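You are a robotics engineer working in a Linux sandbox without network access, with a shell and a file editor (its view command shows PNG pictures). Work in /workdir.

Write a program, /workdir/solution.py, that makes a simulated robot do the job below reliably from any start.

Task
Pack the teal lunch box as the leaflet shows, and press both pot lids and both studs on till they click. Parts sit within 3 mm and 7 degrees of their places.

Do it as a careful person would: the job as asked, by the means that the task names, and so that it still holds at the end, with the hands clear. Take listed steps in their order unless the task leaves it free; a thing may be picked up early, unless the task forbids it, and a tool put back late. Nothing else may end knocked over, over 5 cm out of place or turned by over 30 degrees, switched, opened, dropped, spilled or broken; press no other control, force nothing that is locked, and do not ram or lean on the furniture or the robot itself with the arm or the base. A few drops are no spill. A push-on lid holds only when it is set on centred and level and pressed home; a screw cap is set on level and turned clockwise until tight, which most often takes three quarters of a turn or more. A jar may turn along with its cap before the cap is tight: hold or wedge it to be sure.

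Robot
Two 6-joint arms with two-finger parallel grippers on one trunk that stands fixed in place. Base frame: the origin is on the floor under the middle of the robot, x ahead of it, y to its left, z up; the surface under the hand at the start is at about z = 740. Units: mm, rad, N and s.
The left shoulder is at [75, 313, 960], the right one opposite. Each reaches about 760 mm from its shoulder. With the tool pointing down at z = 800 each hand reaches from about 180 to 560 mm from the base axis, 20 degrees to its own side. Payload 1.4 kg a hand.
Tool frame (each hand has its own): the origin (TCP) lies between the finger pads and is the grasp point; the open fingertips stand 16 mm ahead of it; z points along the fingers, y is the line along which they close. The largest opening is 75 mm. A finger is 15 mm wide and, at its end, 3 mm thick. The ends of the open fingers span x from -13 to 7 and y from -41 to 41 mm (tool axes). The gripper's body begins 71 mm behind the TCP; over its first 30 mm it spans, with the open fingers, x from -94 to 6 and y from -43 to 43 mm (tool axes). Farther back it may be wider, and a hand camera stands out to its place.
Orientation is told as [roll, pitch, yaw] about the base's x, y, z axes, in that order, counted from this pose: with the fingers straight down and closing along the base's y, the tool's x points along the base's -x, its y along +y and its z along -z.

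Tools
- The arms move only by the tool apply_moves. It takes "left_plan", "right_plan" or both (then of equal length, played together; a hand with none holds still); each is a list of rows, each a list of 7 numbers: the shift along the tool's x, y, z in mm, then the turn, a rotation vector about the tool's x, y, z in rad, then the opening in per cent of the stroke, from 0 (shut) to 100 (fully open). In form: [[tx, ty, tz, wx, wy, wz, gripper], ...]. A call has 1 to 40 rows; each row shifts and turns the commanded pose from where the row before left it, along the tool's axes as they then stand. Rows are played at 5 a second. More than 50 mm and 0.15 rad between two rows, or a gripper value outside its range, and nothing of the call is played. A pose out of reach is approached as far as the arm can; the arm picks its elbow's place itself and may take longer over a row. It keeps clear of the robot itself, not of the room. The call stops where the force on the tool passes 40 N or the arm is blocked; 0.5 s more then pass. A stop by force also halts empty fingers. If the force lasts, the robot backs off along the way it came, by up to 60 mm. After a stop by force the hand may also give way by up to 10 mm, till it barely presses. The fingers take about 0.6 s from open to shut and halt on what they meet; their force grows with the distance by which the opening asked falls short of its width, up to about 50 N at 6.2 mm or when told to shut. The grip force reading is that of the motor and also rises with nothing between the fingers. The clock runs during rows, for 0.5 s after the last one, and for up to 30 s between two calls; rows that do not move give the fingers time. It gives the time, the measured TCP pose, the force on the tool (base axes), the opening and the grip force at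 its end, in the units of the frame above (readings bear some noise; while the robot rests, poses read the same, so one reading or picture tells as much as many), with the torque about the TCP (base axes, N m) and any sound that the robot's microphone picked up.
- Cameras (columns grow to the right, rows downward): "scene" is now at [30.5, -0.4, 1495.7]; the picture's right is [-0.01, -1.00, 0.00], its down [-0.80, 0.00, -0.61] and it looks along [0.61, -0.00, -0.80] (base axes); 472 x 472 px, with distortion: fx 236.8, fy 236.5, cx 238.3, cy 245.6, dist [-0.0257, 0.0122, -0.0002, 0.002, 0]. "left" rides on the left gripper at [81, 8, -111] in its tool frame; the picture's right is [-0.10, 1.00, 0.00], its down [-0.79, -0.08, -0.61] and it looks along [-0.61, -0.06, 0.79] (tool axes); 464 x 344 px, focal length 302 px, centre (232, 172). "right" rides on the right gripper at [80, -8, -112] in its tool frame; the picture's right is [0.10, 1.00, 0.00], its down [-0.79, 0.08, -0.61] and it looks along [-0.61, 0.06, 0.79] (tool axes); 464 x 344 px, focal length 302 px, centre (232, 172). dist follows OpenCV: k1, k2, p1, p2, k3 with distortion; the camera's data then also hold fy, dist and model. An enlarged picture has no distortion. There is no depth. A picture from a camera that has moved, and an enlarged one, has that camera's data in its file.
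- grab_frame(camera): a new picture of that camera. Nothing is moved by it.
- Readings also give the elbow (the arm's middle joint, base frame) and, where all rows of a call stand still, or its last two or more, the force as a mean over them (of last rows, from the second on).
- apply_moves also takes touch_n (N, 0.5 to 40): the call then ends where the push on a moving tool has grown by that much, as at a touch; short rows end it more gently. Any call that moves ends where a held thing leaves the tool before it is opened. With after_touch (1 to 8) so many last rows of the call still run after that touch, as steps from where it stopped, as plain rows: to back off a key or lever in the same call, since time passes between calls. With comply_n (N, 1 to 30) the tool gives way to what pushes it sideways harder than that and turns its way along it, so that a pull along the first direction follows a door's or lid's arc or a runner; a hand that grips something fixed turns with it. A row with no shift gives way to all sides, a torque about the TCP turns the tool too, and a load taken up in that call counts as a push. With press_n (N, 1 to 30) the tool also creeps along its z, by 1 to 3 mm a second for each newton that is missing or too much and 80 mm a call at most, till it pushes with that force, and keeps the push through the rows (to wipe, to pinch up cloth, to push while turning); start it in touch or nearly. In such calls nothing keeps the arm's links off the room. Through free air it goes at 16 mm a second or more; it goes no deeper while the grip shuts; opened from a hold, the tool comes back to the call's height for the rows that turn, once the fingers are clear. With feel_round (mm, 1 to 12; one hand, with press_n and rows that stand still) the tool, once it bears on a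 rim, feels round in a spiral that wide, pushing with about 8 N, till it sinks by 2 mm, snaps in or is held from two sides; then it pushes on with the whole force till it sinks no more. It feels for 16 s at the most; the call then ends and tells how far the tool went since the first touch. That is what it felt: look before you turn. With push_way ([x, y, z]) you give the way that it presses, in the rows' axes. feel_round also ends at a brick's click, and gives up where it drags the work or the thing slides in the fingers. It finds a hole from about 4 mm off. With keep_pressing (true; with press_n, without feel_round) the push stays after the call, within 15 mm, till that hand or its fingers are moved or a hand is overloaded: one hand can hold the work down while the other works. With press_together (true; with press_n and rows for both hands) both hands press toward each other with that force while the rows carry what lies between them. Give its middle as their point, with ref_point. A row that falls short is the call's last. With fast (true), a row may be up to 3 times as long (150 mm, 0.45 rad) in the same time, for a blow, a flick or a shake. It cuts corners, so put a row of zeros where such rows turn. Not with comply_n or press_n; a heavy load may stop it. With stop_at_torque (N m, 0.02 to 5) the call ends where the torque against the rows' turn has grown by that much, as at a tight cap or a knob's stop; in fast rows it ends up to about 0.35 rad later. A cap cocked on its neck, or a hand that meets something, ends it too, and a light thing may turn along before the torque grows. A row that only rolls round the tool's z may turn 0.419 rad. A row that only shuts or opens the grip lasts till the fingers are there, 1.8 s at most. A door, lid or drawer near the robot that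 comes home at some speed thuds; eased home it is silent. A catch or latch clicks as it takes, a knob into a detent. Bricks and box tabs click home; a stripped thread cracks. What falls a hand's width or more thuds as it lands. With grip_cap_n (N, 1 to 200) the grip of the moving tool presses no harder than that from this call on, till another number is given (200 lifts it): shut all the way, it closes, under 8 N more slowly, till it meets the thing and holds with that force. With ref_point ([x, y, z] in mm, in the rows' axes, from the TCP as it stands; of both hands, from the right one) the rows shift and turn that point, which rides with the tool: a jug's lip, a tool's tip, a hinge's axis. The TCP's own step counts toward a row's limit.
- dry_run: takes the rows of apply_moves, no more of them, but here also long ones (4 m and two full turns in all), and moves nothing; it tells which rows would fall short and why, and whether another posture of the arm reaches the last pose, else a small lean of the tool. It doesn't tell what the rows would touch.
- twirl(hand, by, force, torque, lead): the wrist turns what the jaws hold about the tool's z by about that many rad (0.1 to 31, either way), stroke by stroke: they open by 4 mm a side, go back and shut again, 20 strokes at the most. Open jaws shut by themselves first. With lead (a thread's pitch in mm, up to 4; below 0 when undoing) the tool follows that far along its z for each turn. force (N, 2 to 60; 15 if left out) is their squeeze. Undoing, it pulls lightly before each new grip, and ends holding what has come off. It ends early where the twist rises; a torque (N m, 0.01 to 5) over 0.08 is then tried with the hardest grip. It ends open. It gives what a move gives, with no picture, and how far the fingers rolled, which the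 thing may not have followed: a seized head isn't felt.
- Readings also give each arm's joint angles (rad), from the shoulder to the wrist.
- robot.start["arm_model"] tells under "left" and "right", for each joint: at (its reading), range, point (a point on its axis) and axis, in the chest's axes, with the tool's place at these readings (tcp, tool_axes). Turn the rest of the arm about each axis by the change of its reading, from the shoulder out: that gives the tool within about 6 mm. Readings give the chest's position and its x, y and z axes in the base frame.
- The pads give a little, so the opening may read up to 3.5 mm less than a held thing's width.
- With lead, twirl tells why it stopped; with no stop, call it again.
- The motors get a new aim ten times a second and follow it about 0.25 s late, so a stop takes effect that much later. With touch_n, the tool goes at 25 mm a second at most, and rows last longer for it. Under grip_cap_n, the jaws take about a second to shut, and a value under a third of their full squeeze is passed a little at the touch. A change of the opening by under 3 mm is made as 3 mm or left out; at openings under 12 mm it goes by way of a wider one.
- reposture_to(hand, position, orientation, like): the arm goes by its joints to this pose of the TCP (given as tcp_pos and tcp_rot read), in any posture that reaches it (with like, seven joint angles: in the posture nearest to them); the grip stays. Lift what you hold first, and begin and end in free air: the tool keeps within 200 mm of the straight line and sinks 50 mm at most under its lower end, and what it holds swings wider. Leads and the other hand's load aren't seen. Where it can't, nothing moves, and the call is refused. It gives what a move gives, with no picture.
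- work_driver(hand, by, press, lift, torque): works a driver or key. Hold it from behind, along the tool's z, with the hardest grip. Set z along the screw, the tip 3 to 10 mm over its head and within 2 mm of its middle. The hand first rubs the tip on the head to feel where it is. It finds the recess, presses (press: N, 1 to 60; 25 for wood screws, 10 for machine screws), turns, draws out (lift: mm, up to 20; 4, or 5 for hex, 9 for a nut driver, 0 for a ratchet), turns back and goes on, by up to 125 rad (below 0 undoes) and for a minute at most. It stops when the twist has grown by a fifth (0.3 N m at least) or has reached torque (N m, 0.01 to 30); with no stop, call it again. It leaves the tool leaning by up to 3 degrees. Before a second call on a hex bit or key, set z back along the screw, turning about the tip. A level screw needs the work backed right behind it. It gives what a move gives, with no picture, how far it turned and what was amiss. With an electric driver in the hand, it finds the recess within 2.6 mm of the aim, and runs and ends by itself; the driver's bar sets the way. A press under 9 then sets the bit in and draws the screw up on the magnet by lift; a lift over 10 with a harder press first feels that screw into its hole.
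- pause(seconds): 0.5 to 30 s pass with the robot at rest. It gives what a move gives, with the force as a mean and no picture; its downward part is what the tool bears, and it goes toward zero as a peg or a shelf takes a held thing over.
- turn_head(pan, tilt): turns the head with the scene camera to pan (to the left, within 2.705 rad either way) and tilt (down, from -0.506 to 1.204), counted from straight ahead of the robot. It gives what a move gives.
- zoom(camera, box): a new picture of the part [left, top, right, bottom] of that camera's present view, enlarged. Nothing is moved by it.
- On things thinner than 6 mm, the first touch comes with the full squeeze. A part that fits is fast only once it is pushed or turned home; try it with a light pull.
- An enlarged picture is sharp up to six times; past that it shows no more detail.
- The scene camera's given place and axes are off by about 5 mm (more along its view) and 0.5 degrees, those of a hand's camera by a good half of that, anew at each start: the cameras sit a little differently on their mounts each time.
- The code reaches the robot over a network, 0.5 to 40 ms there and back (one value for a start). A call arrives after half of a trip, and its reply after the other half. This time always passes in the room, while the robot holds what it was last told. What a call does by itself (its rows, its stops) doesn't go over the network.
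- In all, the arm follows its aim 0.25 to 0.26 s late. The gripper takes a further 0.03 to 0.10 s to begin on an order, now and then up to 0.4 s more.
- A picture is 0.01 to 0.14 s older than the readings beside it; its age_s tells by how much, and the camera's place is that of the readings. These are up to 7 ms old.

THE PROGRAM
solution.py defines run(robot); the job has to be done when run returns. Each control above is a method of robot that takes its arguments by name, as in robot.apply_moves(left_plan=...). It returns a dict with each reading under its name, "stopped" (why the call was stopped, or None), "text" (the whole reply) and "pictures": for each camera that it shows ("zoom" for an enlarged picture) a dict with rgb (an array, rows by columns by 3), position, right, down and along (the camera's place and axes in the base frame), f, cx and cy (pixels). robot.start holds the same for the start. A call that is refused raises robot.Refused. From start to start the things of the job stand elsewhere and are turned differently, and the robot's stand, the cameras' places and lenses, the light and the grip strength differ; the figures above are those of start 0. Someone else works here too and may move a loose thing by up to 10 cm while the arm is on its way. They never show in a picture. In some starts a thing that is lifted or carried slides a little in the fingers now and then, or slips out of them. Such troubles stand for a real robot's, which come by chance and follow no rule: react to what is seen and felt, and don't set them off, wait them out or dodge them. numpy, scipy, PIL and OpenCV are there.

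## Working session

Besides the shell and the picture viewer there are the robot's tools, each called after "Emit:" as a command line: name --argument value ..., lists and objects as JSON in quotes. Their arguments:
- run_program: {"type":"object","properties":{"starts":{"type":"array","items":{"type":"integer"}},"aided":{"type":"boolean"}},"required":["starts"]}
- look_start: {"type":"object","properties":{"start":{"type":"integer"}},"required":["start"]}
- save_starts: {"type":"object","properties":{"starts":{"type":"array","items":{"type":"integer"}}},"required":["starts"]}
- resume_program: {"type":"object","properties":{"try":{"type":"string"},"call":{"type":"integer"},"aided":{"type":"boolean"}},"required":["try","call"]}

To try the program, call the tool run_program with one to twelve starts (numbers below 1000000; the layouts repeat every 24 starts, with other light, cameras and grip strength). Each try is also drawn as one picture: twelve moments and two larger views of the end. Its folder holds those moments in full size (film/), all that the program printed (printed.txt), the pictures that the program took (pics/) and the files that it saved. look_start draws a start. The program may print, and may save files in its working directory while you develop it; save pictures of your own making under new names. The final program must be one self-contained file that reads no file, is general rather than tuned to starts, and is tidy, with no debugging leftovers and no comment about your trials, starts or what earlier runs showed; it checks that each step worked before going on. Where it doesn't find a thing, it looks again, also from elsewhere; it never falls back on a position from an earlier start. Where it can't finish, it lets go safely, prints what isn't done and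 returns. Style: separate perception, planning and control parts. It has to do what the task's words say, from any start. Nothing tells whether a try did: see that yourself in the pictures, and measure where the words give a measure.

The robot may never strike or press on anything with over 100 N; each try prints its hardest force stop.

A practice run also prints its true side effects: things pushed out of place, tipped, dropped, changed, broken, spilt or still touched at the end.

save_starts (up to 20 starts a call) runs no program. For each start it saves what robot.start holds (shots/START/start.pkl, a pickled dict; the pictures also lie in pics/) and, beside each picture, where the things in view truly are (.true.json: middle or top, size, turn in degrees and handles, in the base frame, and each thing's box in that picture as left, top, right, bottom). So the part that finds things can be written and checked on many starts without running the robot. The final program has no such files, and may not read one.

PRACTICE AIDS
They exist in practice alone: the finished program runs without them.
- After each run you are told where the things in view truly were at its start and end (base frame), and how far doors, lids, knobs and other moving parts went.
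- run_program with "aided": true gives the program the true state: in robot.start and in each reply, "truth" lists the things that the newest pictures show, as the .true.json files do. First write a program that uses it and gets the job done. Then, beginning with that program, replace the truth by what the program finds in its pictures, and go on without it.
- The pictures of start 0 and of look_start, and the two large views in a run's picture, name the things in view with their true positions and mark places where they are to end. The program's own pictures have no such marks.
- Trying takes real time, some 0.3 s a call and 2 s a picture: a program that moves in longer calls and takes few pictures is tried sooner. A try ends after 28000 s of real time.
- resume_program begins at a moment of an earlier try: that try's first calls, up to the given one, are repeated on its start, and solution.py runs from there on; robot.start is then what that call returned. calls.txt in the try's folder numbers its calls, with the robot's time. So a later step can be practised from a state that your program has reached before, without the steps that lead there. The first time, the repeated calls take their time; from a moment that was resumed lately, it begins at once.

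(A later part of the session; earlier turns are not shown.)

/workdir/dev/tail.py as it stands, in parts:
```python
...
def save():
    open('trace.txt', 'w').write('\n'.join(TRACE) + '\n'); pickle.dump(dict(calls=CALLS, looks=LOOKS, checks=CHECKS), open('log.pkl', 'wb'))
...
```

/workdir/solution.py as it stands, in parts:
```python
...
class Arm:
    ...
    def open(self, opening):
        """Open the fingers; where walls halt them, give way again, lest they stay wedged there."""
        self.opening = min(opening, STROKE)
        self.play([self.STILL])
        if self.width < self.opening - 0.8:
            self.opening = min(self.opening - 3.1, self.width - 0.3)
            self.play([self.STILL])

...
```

Emit:
run_program --starts '[210,211,212,213,214,215]'

```text
start 210: the program ran to its end; ended at 933 s after 688 calls; force stops 0; side effects: none; picture: runs/046_start210/film.png
truly, at the start (base frame, mm): teal lunch box middle [490.0, 12.0, 765.0], turned -84.0 degrees; ice pack middle [702.0, 410.0, 750.0], turned 84.0 degrees; divider middle [560.0, 220.0, 775.0], turned -94.0 degrees; divider middle [595.0, 218.0, 775.0], turned -94.0 degrees; divider middle [630.0, 215.0, 775.0], turned -94.0 degrees; ham sandwich middle [480.0, 443.0, 773.0], turned 98.0 degrees; ham sandwich middle [403.0, 228.0, 769.0], turned 121.0 degrees; cheese block middle [705.0, 50.0, 762.0], turned -176.0 degrees; flapjack middle [472.0, 219.0, 771.0], turned -94.0 degrees; cucumber chunk middle [557.0, 371.0, 772.0], turned -133.0 degrees; red pot middle [359.0, 409.0, 761.0], turned -61.0 degrees; yellow pot middle [562.0, 298.0, 771.0], turned -94.0 degrees; clear lunch box lid middle [566.0, -303.0, 778.0], turned -90.0 degrees; red pot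 lid middle [452.0, -188.0, 756.0], turned -90.0 degrees; yellow pot lid middle [311.0, -206.0, 746.0], turned -172.0 degrees; press stud middle [370.0, -378.0, 750.0], turned -101.0 degrees
truly, at the end (base frame, mm): teal lunch box middle [491.0, 14.0, 765.0], turned -84.0 degrees; ice pack middle [488.0, 47.0, 769.0], turned -174.0 degrees; divider middle [484.0, 89.0, 769.0], turned -84.0 degrees; divider middle [516.0, 7.0, 769.0], turned -84.0 degrees; divider middle [468.0, 2.0, 769.0], turned -84.0 degrees; ham sandwich middle [519.0, 91.0, 767.0], turned -84.0 degrees; ham sandwich middle [446.0, 84.0, 767.0], turned 95.0 degrees; cheese block middle [445.0, 0.0, 766.0], turned 96.0 degrees; flapjack middle [537.0, 9.0, 765.0], turned -85.0 degrees; cucumber chunk middle [491.0, 5.0, 766.0], turned -157.0 degrees; red pot middle [463.0, -63.0, 765.0], turned -39.0 degrees; yellow pot middle [533.0, -56.0, 765.0], turned -68.0 degrees; clear lunch box lid middle [491.0, 14.0, 802.0], turned -85.0 degrees; red pot lid middle [463.0, -63.0, 783.0], turned 69.0 degrees; yellow pot lid middle [533.0, -56.0, 783.0], turned 150.0 degrees; press stud middle [479.0, 136.0, 788.0], turned -96.0 degrees
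Trying again: the left arm was stopped: stopped in row 3 (left hand): the held thing left the tool; the commanded pose is now the measured one
Trying again: the lunch box is not where it was

start 211: the program ran to its end; ended at 816 s after 624 calls; force stops 0; side effects: none; picture: runs/046_start211/film.png
truly, at the start (base frame, mm): teal lunch box middle [474.0, 4.0, 765.0], turned -90.0 degrees; ice pack middle [503.0, 421.0, 775.0], turned 95.0 degrees; divider middle [496.0, 215.0, 775.0], turned -90.0 degrees; divider middle [531.0, 215.0, 775.0], turned -90.0 degrees; divider middle [566.0, 215.0, 775.0], turned -90.0 degrees; ham sandwich middle [389.0, 496.0, 770.0], turned -38.0 degrees; ham sandwich middle [305.0, 250.0, 763.0], turned -112.0 degrees; cheese block middle [622.0, 457.0, 766.0], turned -64.0 degrees; flapjack middle [408.0, 207.0, 771.0], turned -90.0 degrees; cucumber chunk middle [622.0, 270.0, 762.0], turned 82.0 degrees; red pot middle [338.0, 150.0, 761.0], turned -23.0 degrees; yellow pot middle [492.0, 293.0, 771.0], turned -90.0 degrees; clear lunch box lid middle [516.0, -303.0, 778.0], turned -90.0 degrees; red pot lid middle [402.0, -188.0, 756.0], turned -90.0 degrees; yellow pot lid middle [237.0, -298.0, 746.0], turned -120.0 degrees; press stud middle [255.0, -221.0, 750.0], turned 139.0 degrees
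truly, at the end (base frame, mm): teal lunch box middle [561.0, -17.0, 765.0], turned -92.0 degrees; ice pack middle [561.0, 16.0, 769.0], turned -2.0 degrees; divider middle [564.0, 57.0, 769.0], turned -92.0 degrees; divider middle [585.0, -26.0, 769.0], turned -92.0 degrees; divider middle [538.0, -25.0, 769.0], turned -92.0 degrees; ham sandwich middle [601.0, 57.0, 767.0], turned -92.0 degrees; ham sandwich middle [527.0, 58.0, 767.0], turned -2.0 degrees; cheese block middle [514.0, -25.0, 766.0], turned -92.0 degrees; flapjack middle [610.0, -29.0, 765.0], turned 88.0 degrees; cucumber chunk middle [560.0, -26.0, 766.0], turned 130.0 degrees; red pot middle [524.0, -91.0, 765.0], turned -62.0 degrees; yellow pot middle [595.0, -92.0, 765.0], turned -48.0 degrees; clear lunch box lid middle [561.0, -17.0, 802.0], turned -92.0 degrees; red pot lid middle [524.0, -91.0, 783.0], turned 47.0 degrees; yellow pot lid middle [595.0, -92.0, 783.0], turned -16.0 degrees; press stud middle [565.0, 105.0, 788.0], turned -174.0 degrees

start 212: the program ran to its end; ended at 773 s after 586 calls; force stops 0; side effects: none; picture: runs/046_start212/film.png
truly, at the start (base frame, mm): teal lunch box middle [515.0, 62.0, 765.0], turned -90.0 degrees; ice pack middle [693.0, 426.0, 747.0], turned -76.0 degrees; divider middle [561.0, 265.0, 775.0], turned -87.0 degrees; divider middle [596.0, 267.0, 775.0], turned -87.0 degrees; divider middle [631.0, 269.0, 775.0], turned -87.0 degrees; ham sandwich middle [394.0, 300.0, 768.0], turned -110.0 degrees; ham sandwich middle [290.0, 134.0, 763.0], turned 141.0 degrees; cheese block middle [323.0, 517.0, 762.0], turned 166.0 degrees; flapjack middle [474.0, 252.0, 771.0], turned -87.0 degrees; cucumber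 chunk middle [305.0, 311.0, 762.0], turned 19.0 degrees; red pot middle [476.0, 513.0, 771.0], turned 83.0 degrees; yellow pot middle [552.0, 343.0, 771.0], turned -87.0 degrees; clear lunch box lid middle [566.0, -253.0, 778.0], turned -90.0 degrees; red pot lid middle [452.0, -138.0, 756.0], turned -90.0 degrees; yellow pot lid middle [298.0, -281.0, 746.0], turned -82.0 degrees; press stud middle [376.0, -65.0, 750.0], turned 171.0 degrees
truly, at the end (base frame, mm): teal lunch box middle [515.0, 62.0, 765.0], turned -90.0 degrees; ice pack middle [516.0, 95.0, 769.0], turned 180.0 degrees; divider middle [516.0, 137.0, 769.0], turned -90.0 degrees; divider middle [540.0, 54.0, 769.0], turned -90.0 degrees; divider middle [492.0, 53.0, 769.0], turned -90.0 degrees; ham sandwich middle [479.0, 136.0, 767.0], turned -90.0 degrees; ham sandwich middle [552.0, 137.0, 767.0], turned -90.0 degrees; cheese block middle [468.0, 53.0, 766.0], turned 90.0 degrees; flapjack middle [564.0, 53.0, 765.0], turned -90.0 degrees; cucumber chunk middle [514.0, 54.0, 766.0], turned -18.0 degrees; red pot middle [481.0, -12.0, 765.0], turned 35.0 degrees; yellow pot middle [551.0, -12.0, 765.0], turned -94.0 degrees; clear lunch box lid middle [515.0, 63.0, 802.0], turned -90.0 degrees; red pot lid middle [481.0, -12.0, 783.0], turned 86.0 degrees; yellow pot lid middle [551.0, -12.0, 783.0], turned -125.0 degrees; press stud middle [515.0, 184.0, 788.0], turned 48.0 degrees
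Trying again: the left arm does not reach there
Trying again: the left arm was stopped: stopped in row 9 (left hand): the held thing left the tool; the commanded pose is now the measured one

start 213: the program ran to its end; ended at 773 s after 596 calls; force stops 0; side effects: none; picture: runs/046_start213/film.png
truly, at the start (base frame, mm): teal lunch box middle [510.0, 12.0, 765.0], turned -91.0 degrees; ice pack middle [644.0, 468.0, 775.0], turned -47.0 degrees; divider middle [546.0, 215.0, 775.0], turned -90.0 degrees; divider middle [581.0, 215.0, 775.0], turned -90.0 degrees; divider middle [616.0, 215.0, 775.0], turned -90.0 degrees; ham sandwich middle [273.0, 210.0, 763.0], turned -3.0 degrees; ham sandwich middle [360.0, 153.0, 763.0], turned 114.0 degrees; cheese block middle [292.0, 309.0, 762.0], turned 110.0 degrees; flapjack middle [458.0, 207.0, 771.0], turned -90.0 degrees; cucumber chunk middle [684.0, 280.0, 757.0], turned 95.0 degrees; red pot middle [402.0, 447.0, 768.0], turned 103.0 degrees; yellow pot middle [542.0, 293.0, 771.0], turned -90.0 degrees; clear lunch box lid middle [567.0, -305.0, 778.0], turned -90.0 degrees; red pot lid middle [452.0, -190.0, 756.0], turned -90.0 degrees; yellow pot lid middle [429.0, -331.0, 756.0], turned -81.0 degrees; press stud middle [483.0, -477.0, 750.0], turned 4.0 degrees
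truly, at the end (base frame, mm): teal lunch box middle [510.0, 19.0, 765.0], turned -91.0 degrees; ice pack middle [511.0, 51.0, 769.0], turned -1.0 degrees; divider middle [512.0, 94.0, 769.0], turned -92.0 degrees; divider middle [534.0, 9.0, 769.0], turned -91.0 degrees; divider middle [486.0, 9.0, 769.0], turned -91.0 degrees; ham sandwich middle [475.0, 94.0, 767.0], turned 89.0 degrees; ham sandwich middle [550.0, 92.0, 767.0], turned 179.0 degrees; cheese block middle [462.0, 10.0, 766.0], turned -91.0 degrees; flapjack middle [559.0, 8.0, 765.0], turned -91.0 degrees; cucumber chunk middle [510.0, 10.0, 766.0], turned 25.0 degrees; red pot middle [474.0, -54.0, 765.0], turned -83.0 degrees; yellow pot middle [544.0, -56.0, 765.0], turned -53.0 degrees; clear lunch box lid middle [511.0, 19.0, 802.0], turned -91.0 degrees; red pot lid middle [474.0, -54.0, 783.0], turned 108.0 degrees; yellow pot lid middle [544.0, -56.0, 783.0], turned -113.0 degrees; press stud middle [508.0, -103.0, 788.0], turned 178.0 degrees
Trying again: the cucumber is not seen in the fingers

start 214: the program ran to its end; ended at 584 s after 479 calls; force stops 0; side effects: none; picture: runs/046_start214/film.png
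truly, at the start (base frame, mm): teal lunch box middle [520.0, 109.0, 765.0], turned -89.0 degrees; ice pack middle [304.0, 520.0, 765.0], turned 75.0 degrees; divider middle [546.0, 315.0, 775.0], turned -90.0 degrees; divider middle [581.0, 315.0, 775.0], turned -90.0 degrees; divider middle [616.0, 315.0, 775.0], turned -90.0 degrees; ham sandwich middle [465.0, 595.0, 771.0], turned -27.0 degrees; ham sandwich middle [301.0, 140.0, 763.0], turned -112.0 degrees; cheese block middle [458.0, 381.0, 772.0], turned -90.0 degrees; flapjack middle [458.0, 307.0, 771.0], turned -90.0 degrees; cucumber chunk middle [285.0, 232.0, 762.0], turned -41.0 degrees; red pot middle [542.0, 475.0, 771.0], turned -90.0 degrees; yellow pot middle [542.0, 393.0, 771.0], turned -90.0 degrees; clear lunch box lid middle [566.0, -203.0, 778.0], turned -90.0 degrees; red pot lid middle [452.0, -88.0, 756.0], turned -90.0 degrees; yellow pot lid middle [440.0, -330.0, 756.0], turned -109.0 degrees; press stud middle [462.0, -227.0, 760.0], turned -177.0 degrees
truly, at the end (base frame, mm): teal lunch box middle [520.0, 116.0, 765.0], turned -88.0 degrees; ice pack middle [520.0, 148.0, 769.0], turned 2.0 degrees; divider middle [518.0, 191.0, 769.0], turned -89.0 degrees; divider middle [544.0, 108.0, 769.0], turned -89.0 degrees; divider middle [497.0, 106.0, 769.0], turned -89.0 degrees; ham sandwich middle [482.0, 191.0, 767.0], turned -179.0 degrees; ham sandwich middle [555.0, 191.0, 767.0], turned -178.0 degrees; cheese block middle [473.0, 105.0, 766.0], turned -88.0 degrees; flapjack middle [569.0, 109.0, 765.0], turned -88.0 degrees; cucumber chunk middle [521.0, 107.0, 766.0], turned -92.0 degrees; red pot middle [488.0, 41.0, 765.0], turned -169.0 degrees; yellow pot middle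 [558.0, 42.0, 765.0], turned -81.0 degrees; clear lunch box lid middle [520.0, 116.0, 802.0], turned -89.0 degrees; red pot lid middle [488.0, 41.0, 783.0], turned -161.0 degrees; yellow pot lid middle [558.0, 42.0, 783.0], turned -29.0 degrees; press stud middle [524.0, -6.0, 788.0], turned -175.0 degrees

start 215: the program ran to its end; ended at 741 s after 601 calls; force stops 0; side effects: none; picture: runs/046_start215/film.png
truly, at the start (base frame, mm): teal lunch box middle [515.0, 18.0, 765.0], turned -89.0 degrees; ice pack middle [552.0, 405.0, 775.0], turned -113.0 degrees; divider middle [546.0, 215.0, 775.0], turned -90.0 degrees; divider middle [581.0, 215.0, 775.0], turned -90.0 degrees; divider middle [616.0, 215.0, 775.0], turned -90.0 degrees; ham sandwich middle [270.0, 158.0, 763.0], turned 59.0 degrees; ham sandwich middle [384.0, 361.0, 768.0], turned 126.0 degrees; cheese block middle [682.0, 257.0, 762.0], turned -79.0 degrees; flapjack middle [458.0, 207.0, 771.0], turned -90.0 degrees; cucumber chunk middle [347.0, 479.0, 762.0], turned -30.0 degrees; red pot middle [376.0, 175.0, 761.0], turned -105.0 degrees; yellow pot middle [542.0, 293.0, 771.0], turned -90.0 degrees; clear lunch box lid middle [566.0, -303.0, 778.0], turned -90.0 degrees; red pot lid middle [452.0, -188.0, 756.0], turned -90.0 degrees; yellow pot lid middle [332.0, -152.0, 746.0], turned 159.0 degrees; press stud middle [386.0, -336.0, 750.0], turned -7.0 degrees
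truly, at the end (base frame, mm): teal lunch box middle [515.0, 23.0, 765.0], turned -89.0 degrees; ice pack middle [514.0, 55.0, 769.0], turned -179.0 degrees; divider middle [515.0, 97.0, 769.0], turned -89.0 degrees; divider middle [540.0, 14.0, 769.0], turned -89.0 degrees; divider middle [492.0, 13.0, 769.0], turned -89.0 degrees; ham sandwich middle [551.0, 98.0, 767.0], turned 91.0 degrees; ham sandwich middle [478.0, 96.0, 767.0], turned 1.0 degrees; cheese block middle [468.0, 13.0, 766.0], turned -89.0 degrees; flapjack middle [565.0, 15.0, 765.0], turned -89.0 degrees; cucumber chunk middle [515.0, 14.0, 766.0], turned -148.0 degrees; red pot middle [483.0, -52.0, 765.0], turned -62.0 degrees; yellow pot middle [552.0, -52.0, 765.0], turned -59.0 degrees; clear lunch box lid middle [515.0, 23.0, 802.0], turned -89.0 degrees; red pot lid middle [483.0, -52.0, 783.0], turned -144.0 degrees; yellow pot lid middle [552.0, -52.0, 783.0], turned -154.0 degrees; press stud middle [517.0, -99.0, 788.0], turned 61.0 degrees
Trying again: the left arm was stopped: stopped in row 6 (left hand): the held thing left the tool; the commanded pose is now the measured one
```

```bash
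cd /workdir; md5sum solution.py tmp/solution_046.py; python3 - <<'E'
import numpy as np, glob
from PIL import Image, ImageDraw
# box (x,y,yaw); sandwiches, cheese, cucumber, flapjack at the end (true, rounded to 1 mm)
E={210:((491,14,-84),(519,91),(446,84),(445,0),(491,5),(537,9)),
211:((561,-17,-92),(601,57),(527,58),(514,-25),(560,-26),(610,-29)),
212:((515,62,-90),(552,137),(479,136),(468,53),(514,54),(564,53)),
213:((510,19,-91),(550,92),(475,94),(462,10),(510,10),(559,8)),
214:((520,116,-88),(555,191),(482,191),(473,105),(521,107),(569,109)),
215:((515,23,-89),(551,98),(478,96),(468,13),(515,14),(565,15))}
N=np.array([(36.8,74.5),(-36.8,74.5),(-48,-9.6),(0,-9.6),(48,-9.6)])
for n,(b,*P) in E.items():
    a=np.radians(b[2]+90);R=np.array([[np.cos(a),-np.sin(a)],[np.sin(a),np.cos(a)]])
    print(n,np.linalg.norm(np.array(P)-b[:2]-N@R.T,axis=1).round(1))
W=Image.new('RGB',(1260,840))
for k,n in enumerate(E):
    ps=sorted(glob.glob(f'runs/046_start{n}/pics/*_zoom.png'))
    im=Image.open(ps[-1]).convert('RGB'); im.thumbnail((420,420)); ImageDraw.Draw(im).text((4,4),str(n),fill='white')
    W.paste(im,((k%3)*420,(k//3)*420))
W.save('tmp/a.png')
E
```

```text
8670cd455ce78036c17358cb92167ba2  solution.py
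8670cd455ce78036c17358cb92167ba2  tmp/solution_046.py
210 [1.2 0.7 0.9 1.1 2.8]
211 [1.  0.8 1.3 0.9 1.5]
212 [0.5 0.9 1.2 1.9 1.2]
213 [2.1 0.5 0.3 0.6 1.3]
214 [1.1 2.3 0.7 0.9 1.2]
215 [0.5 1.4 0.9 0.6 2. ]
```

View /workdir/tmp/a.png

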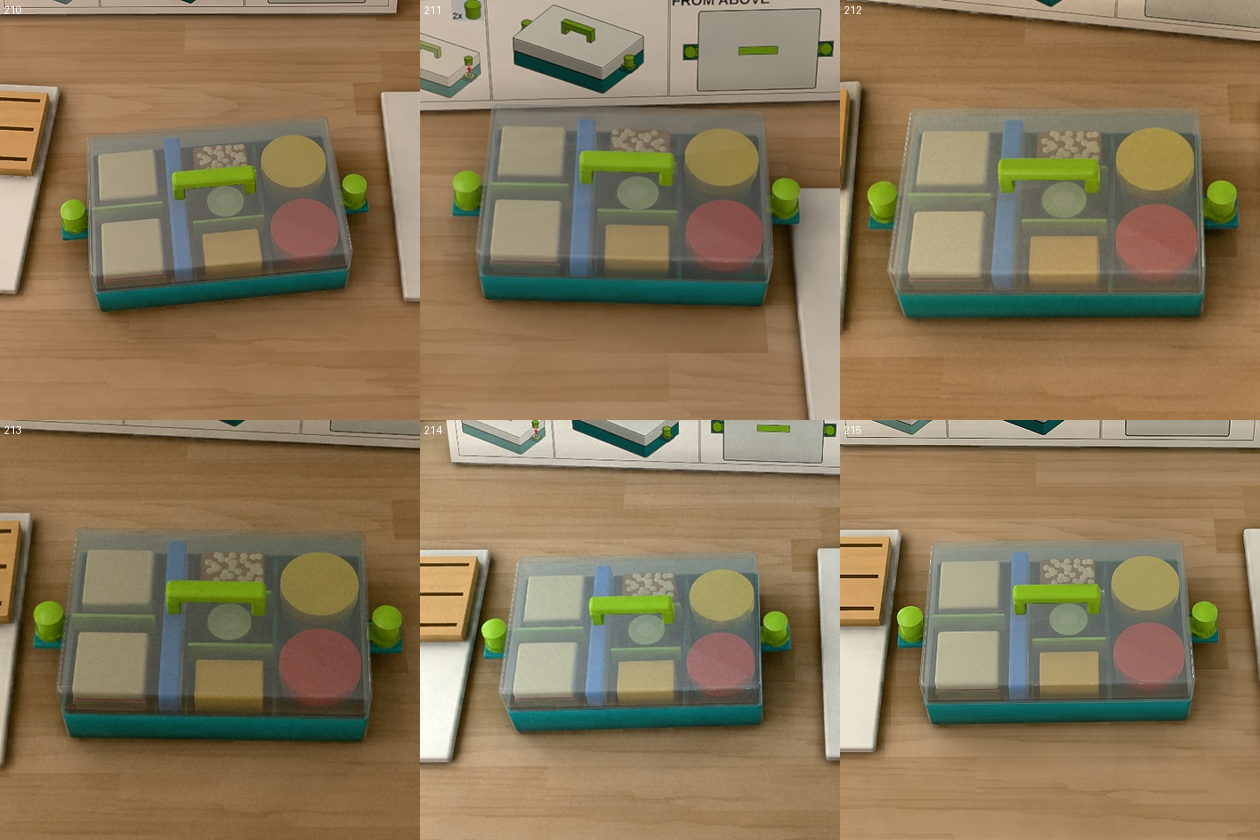

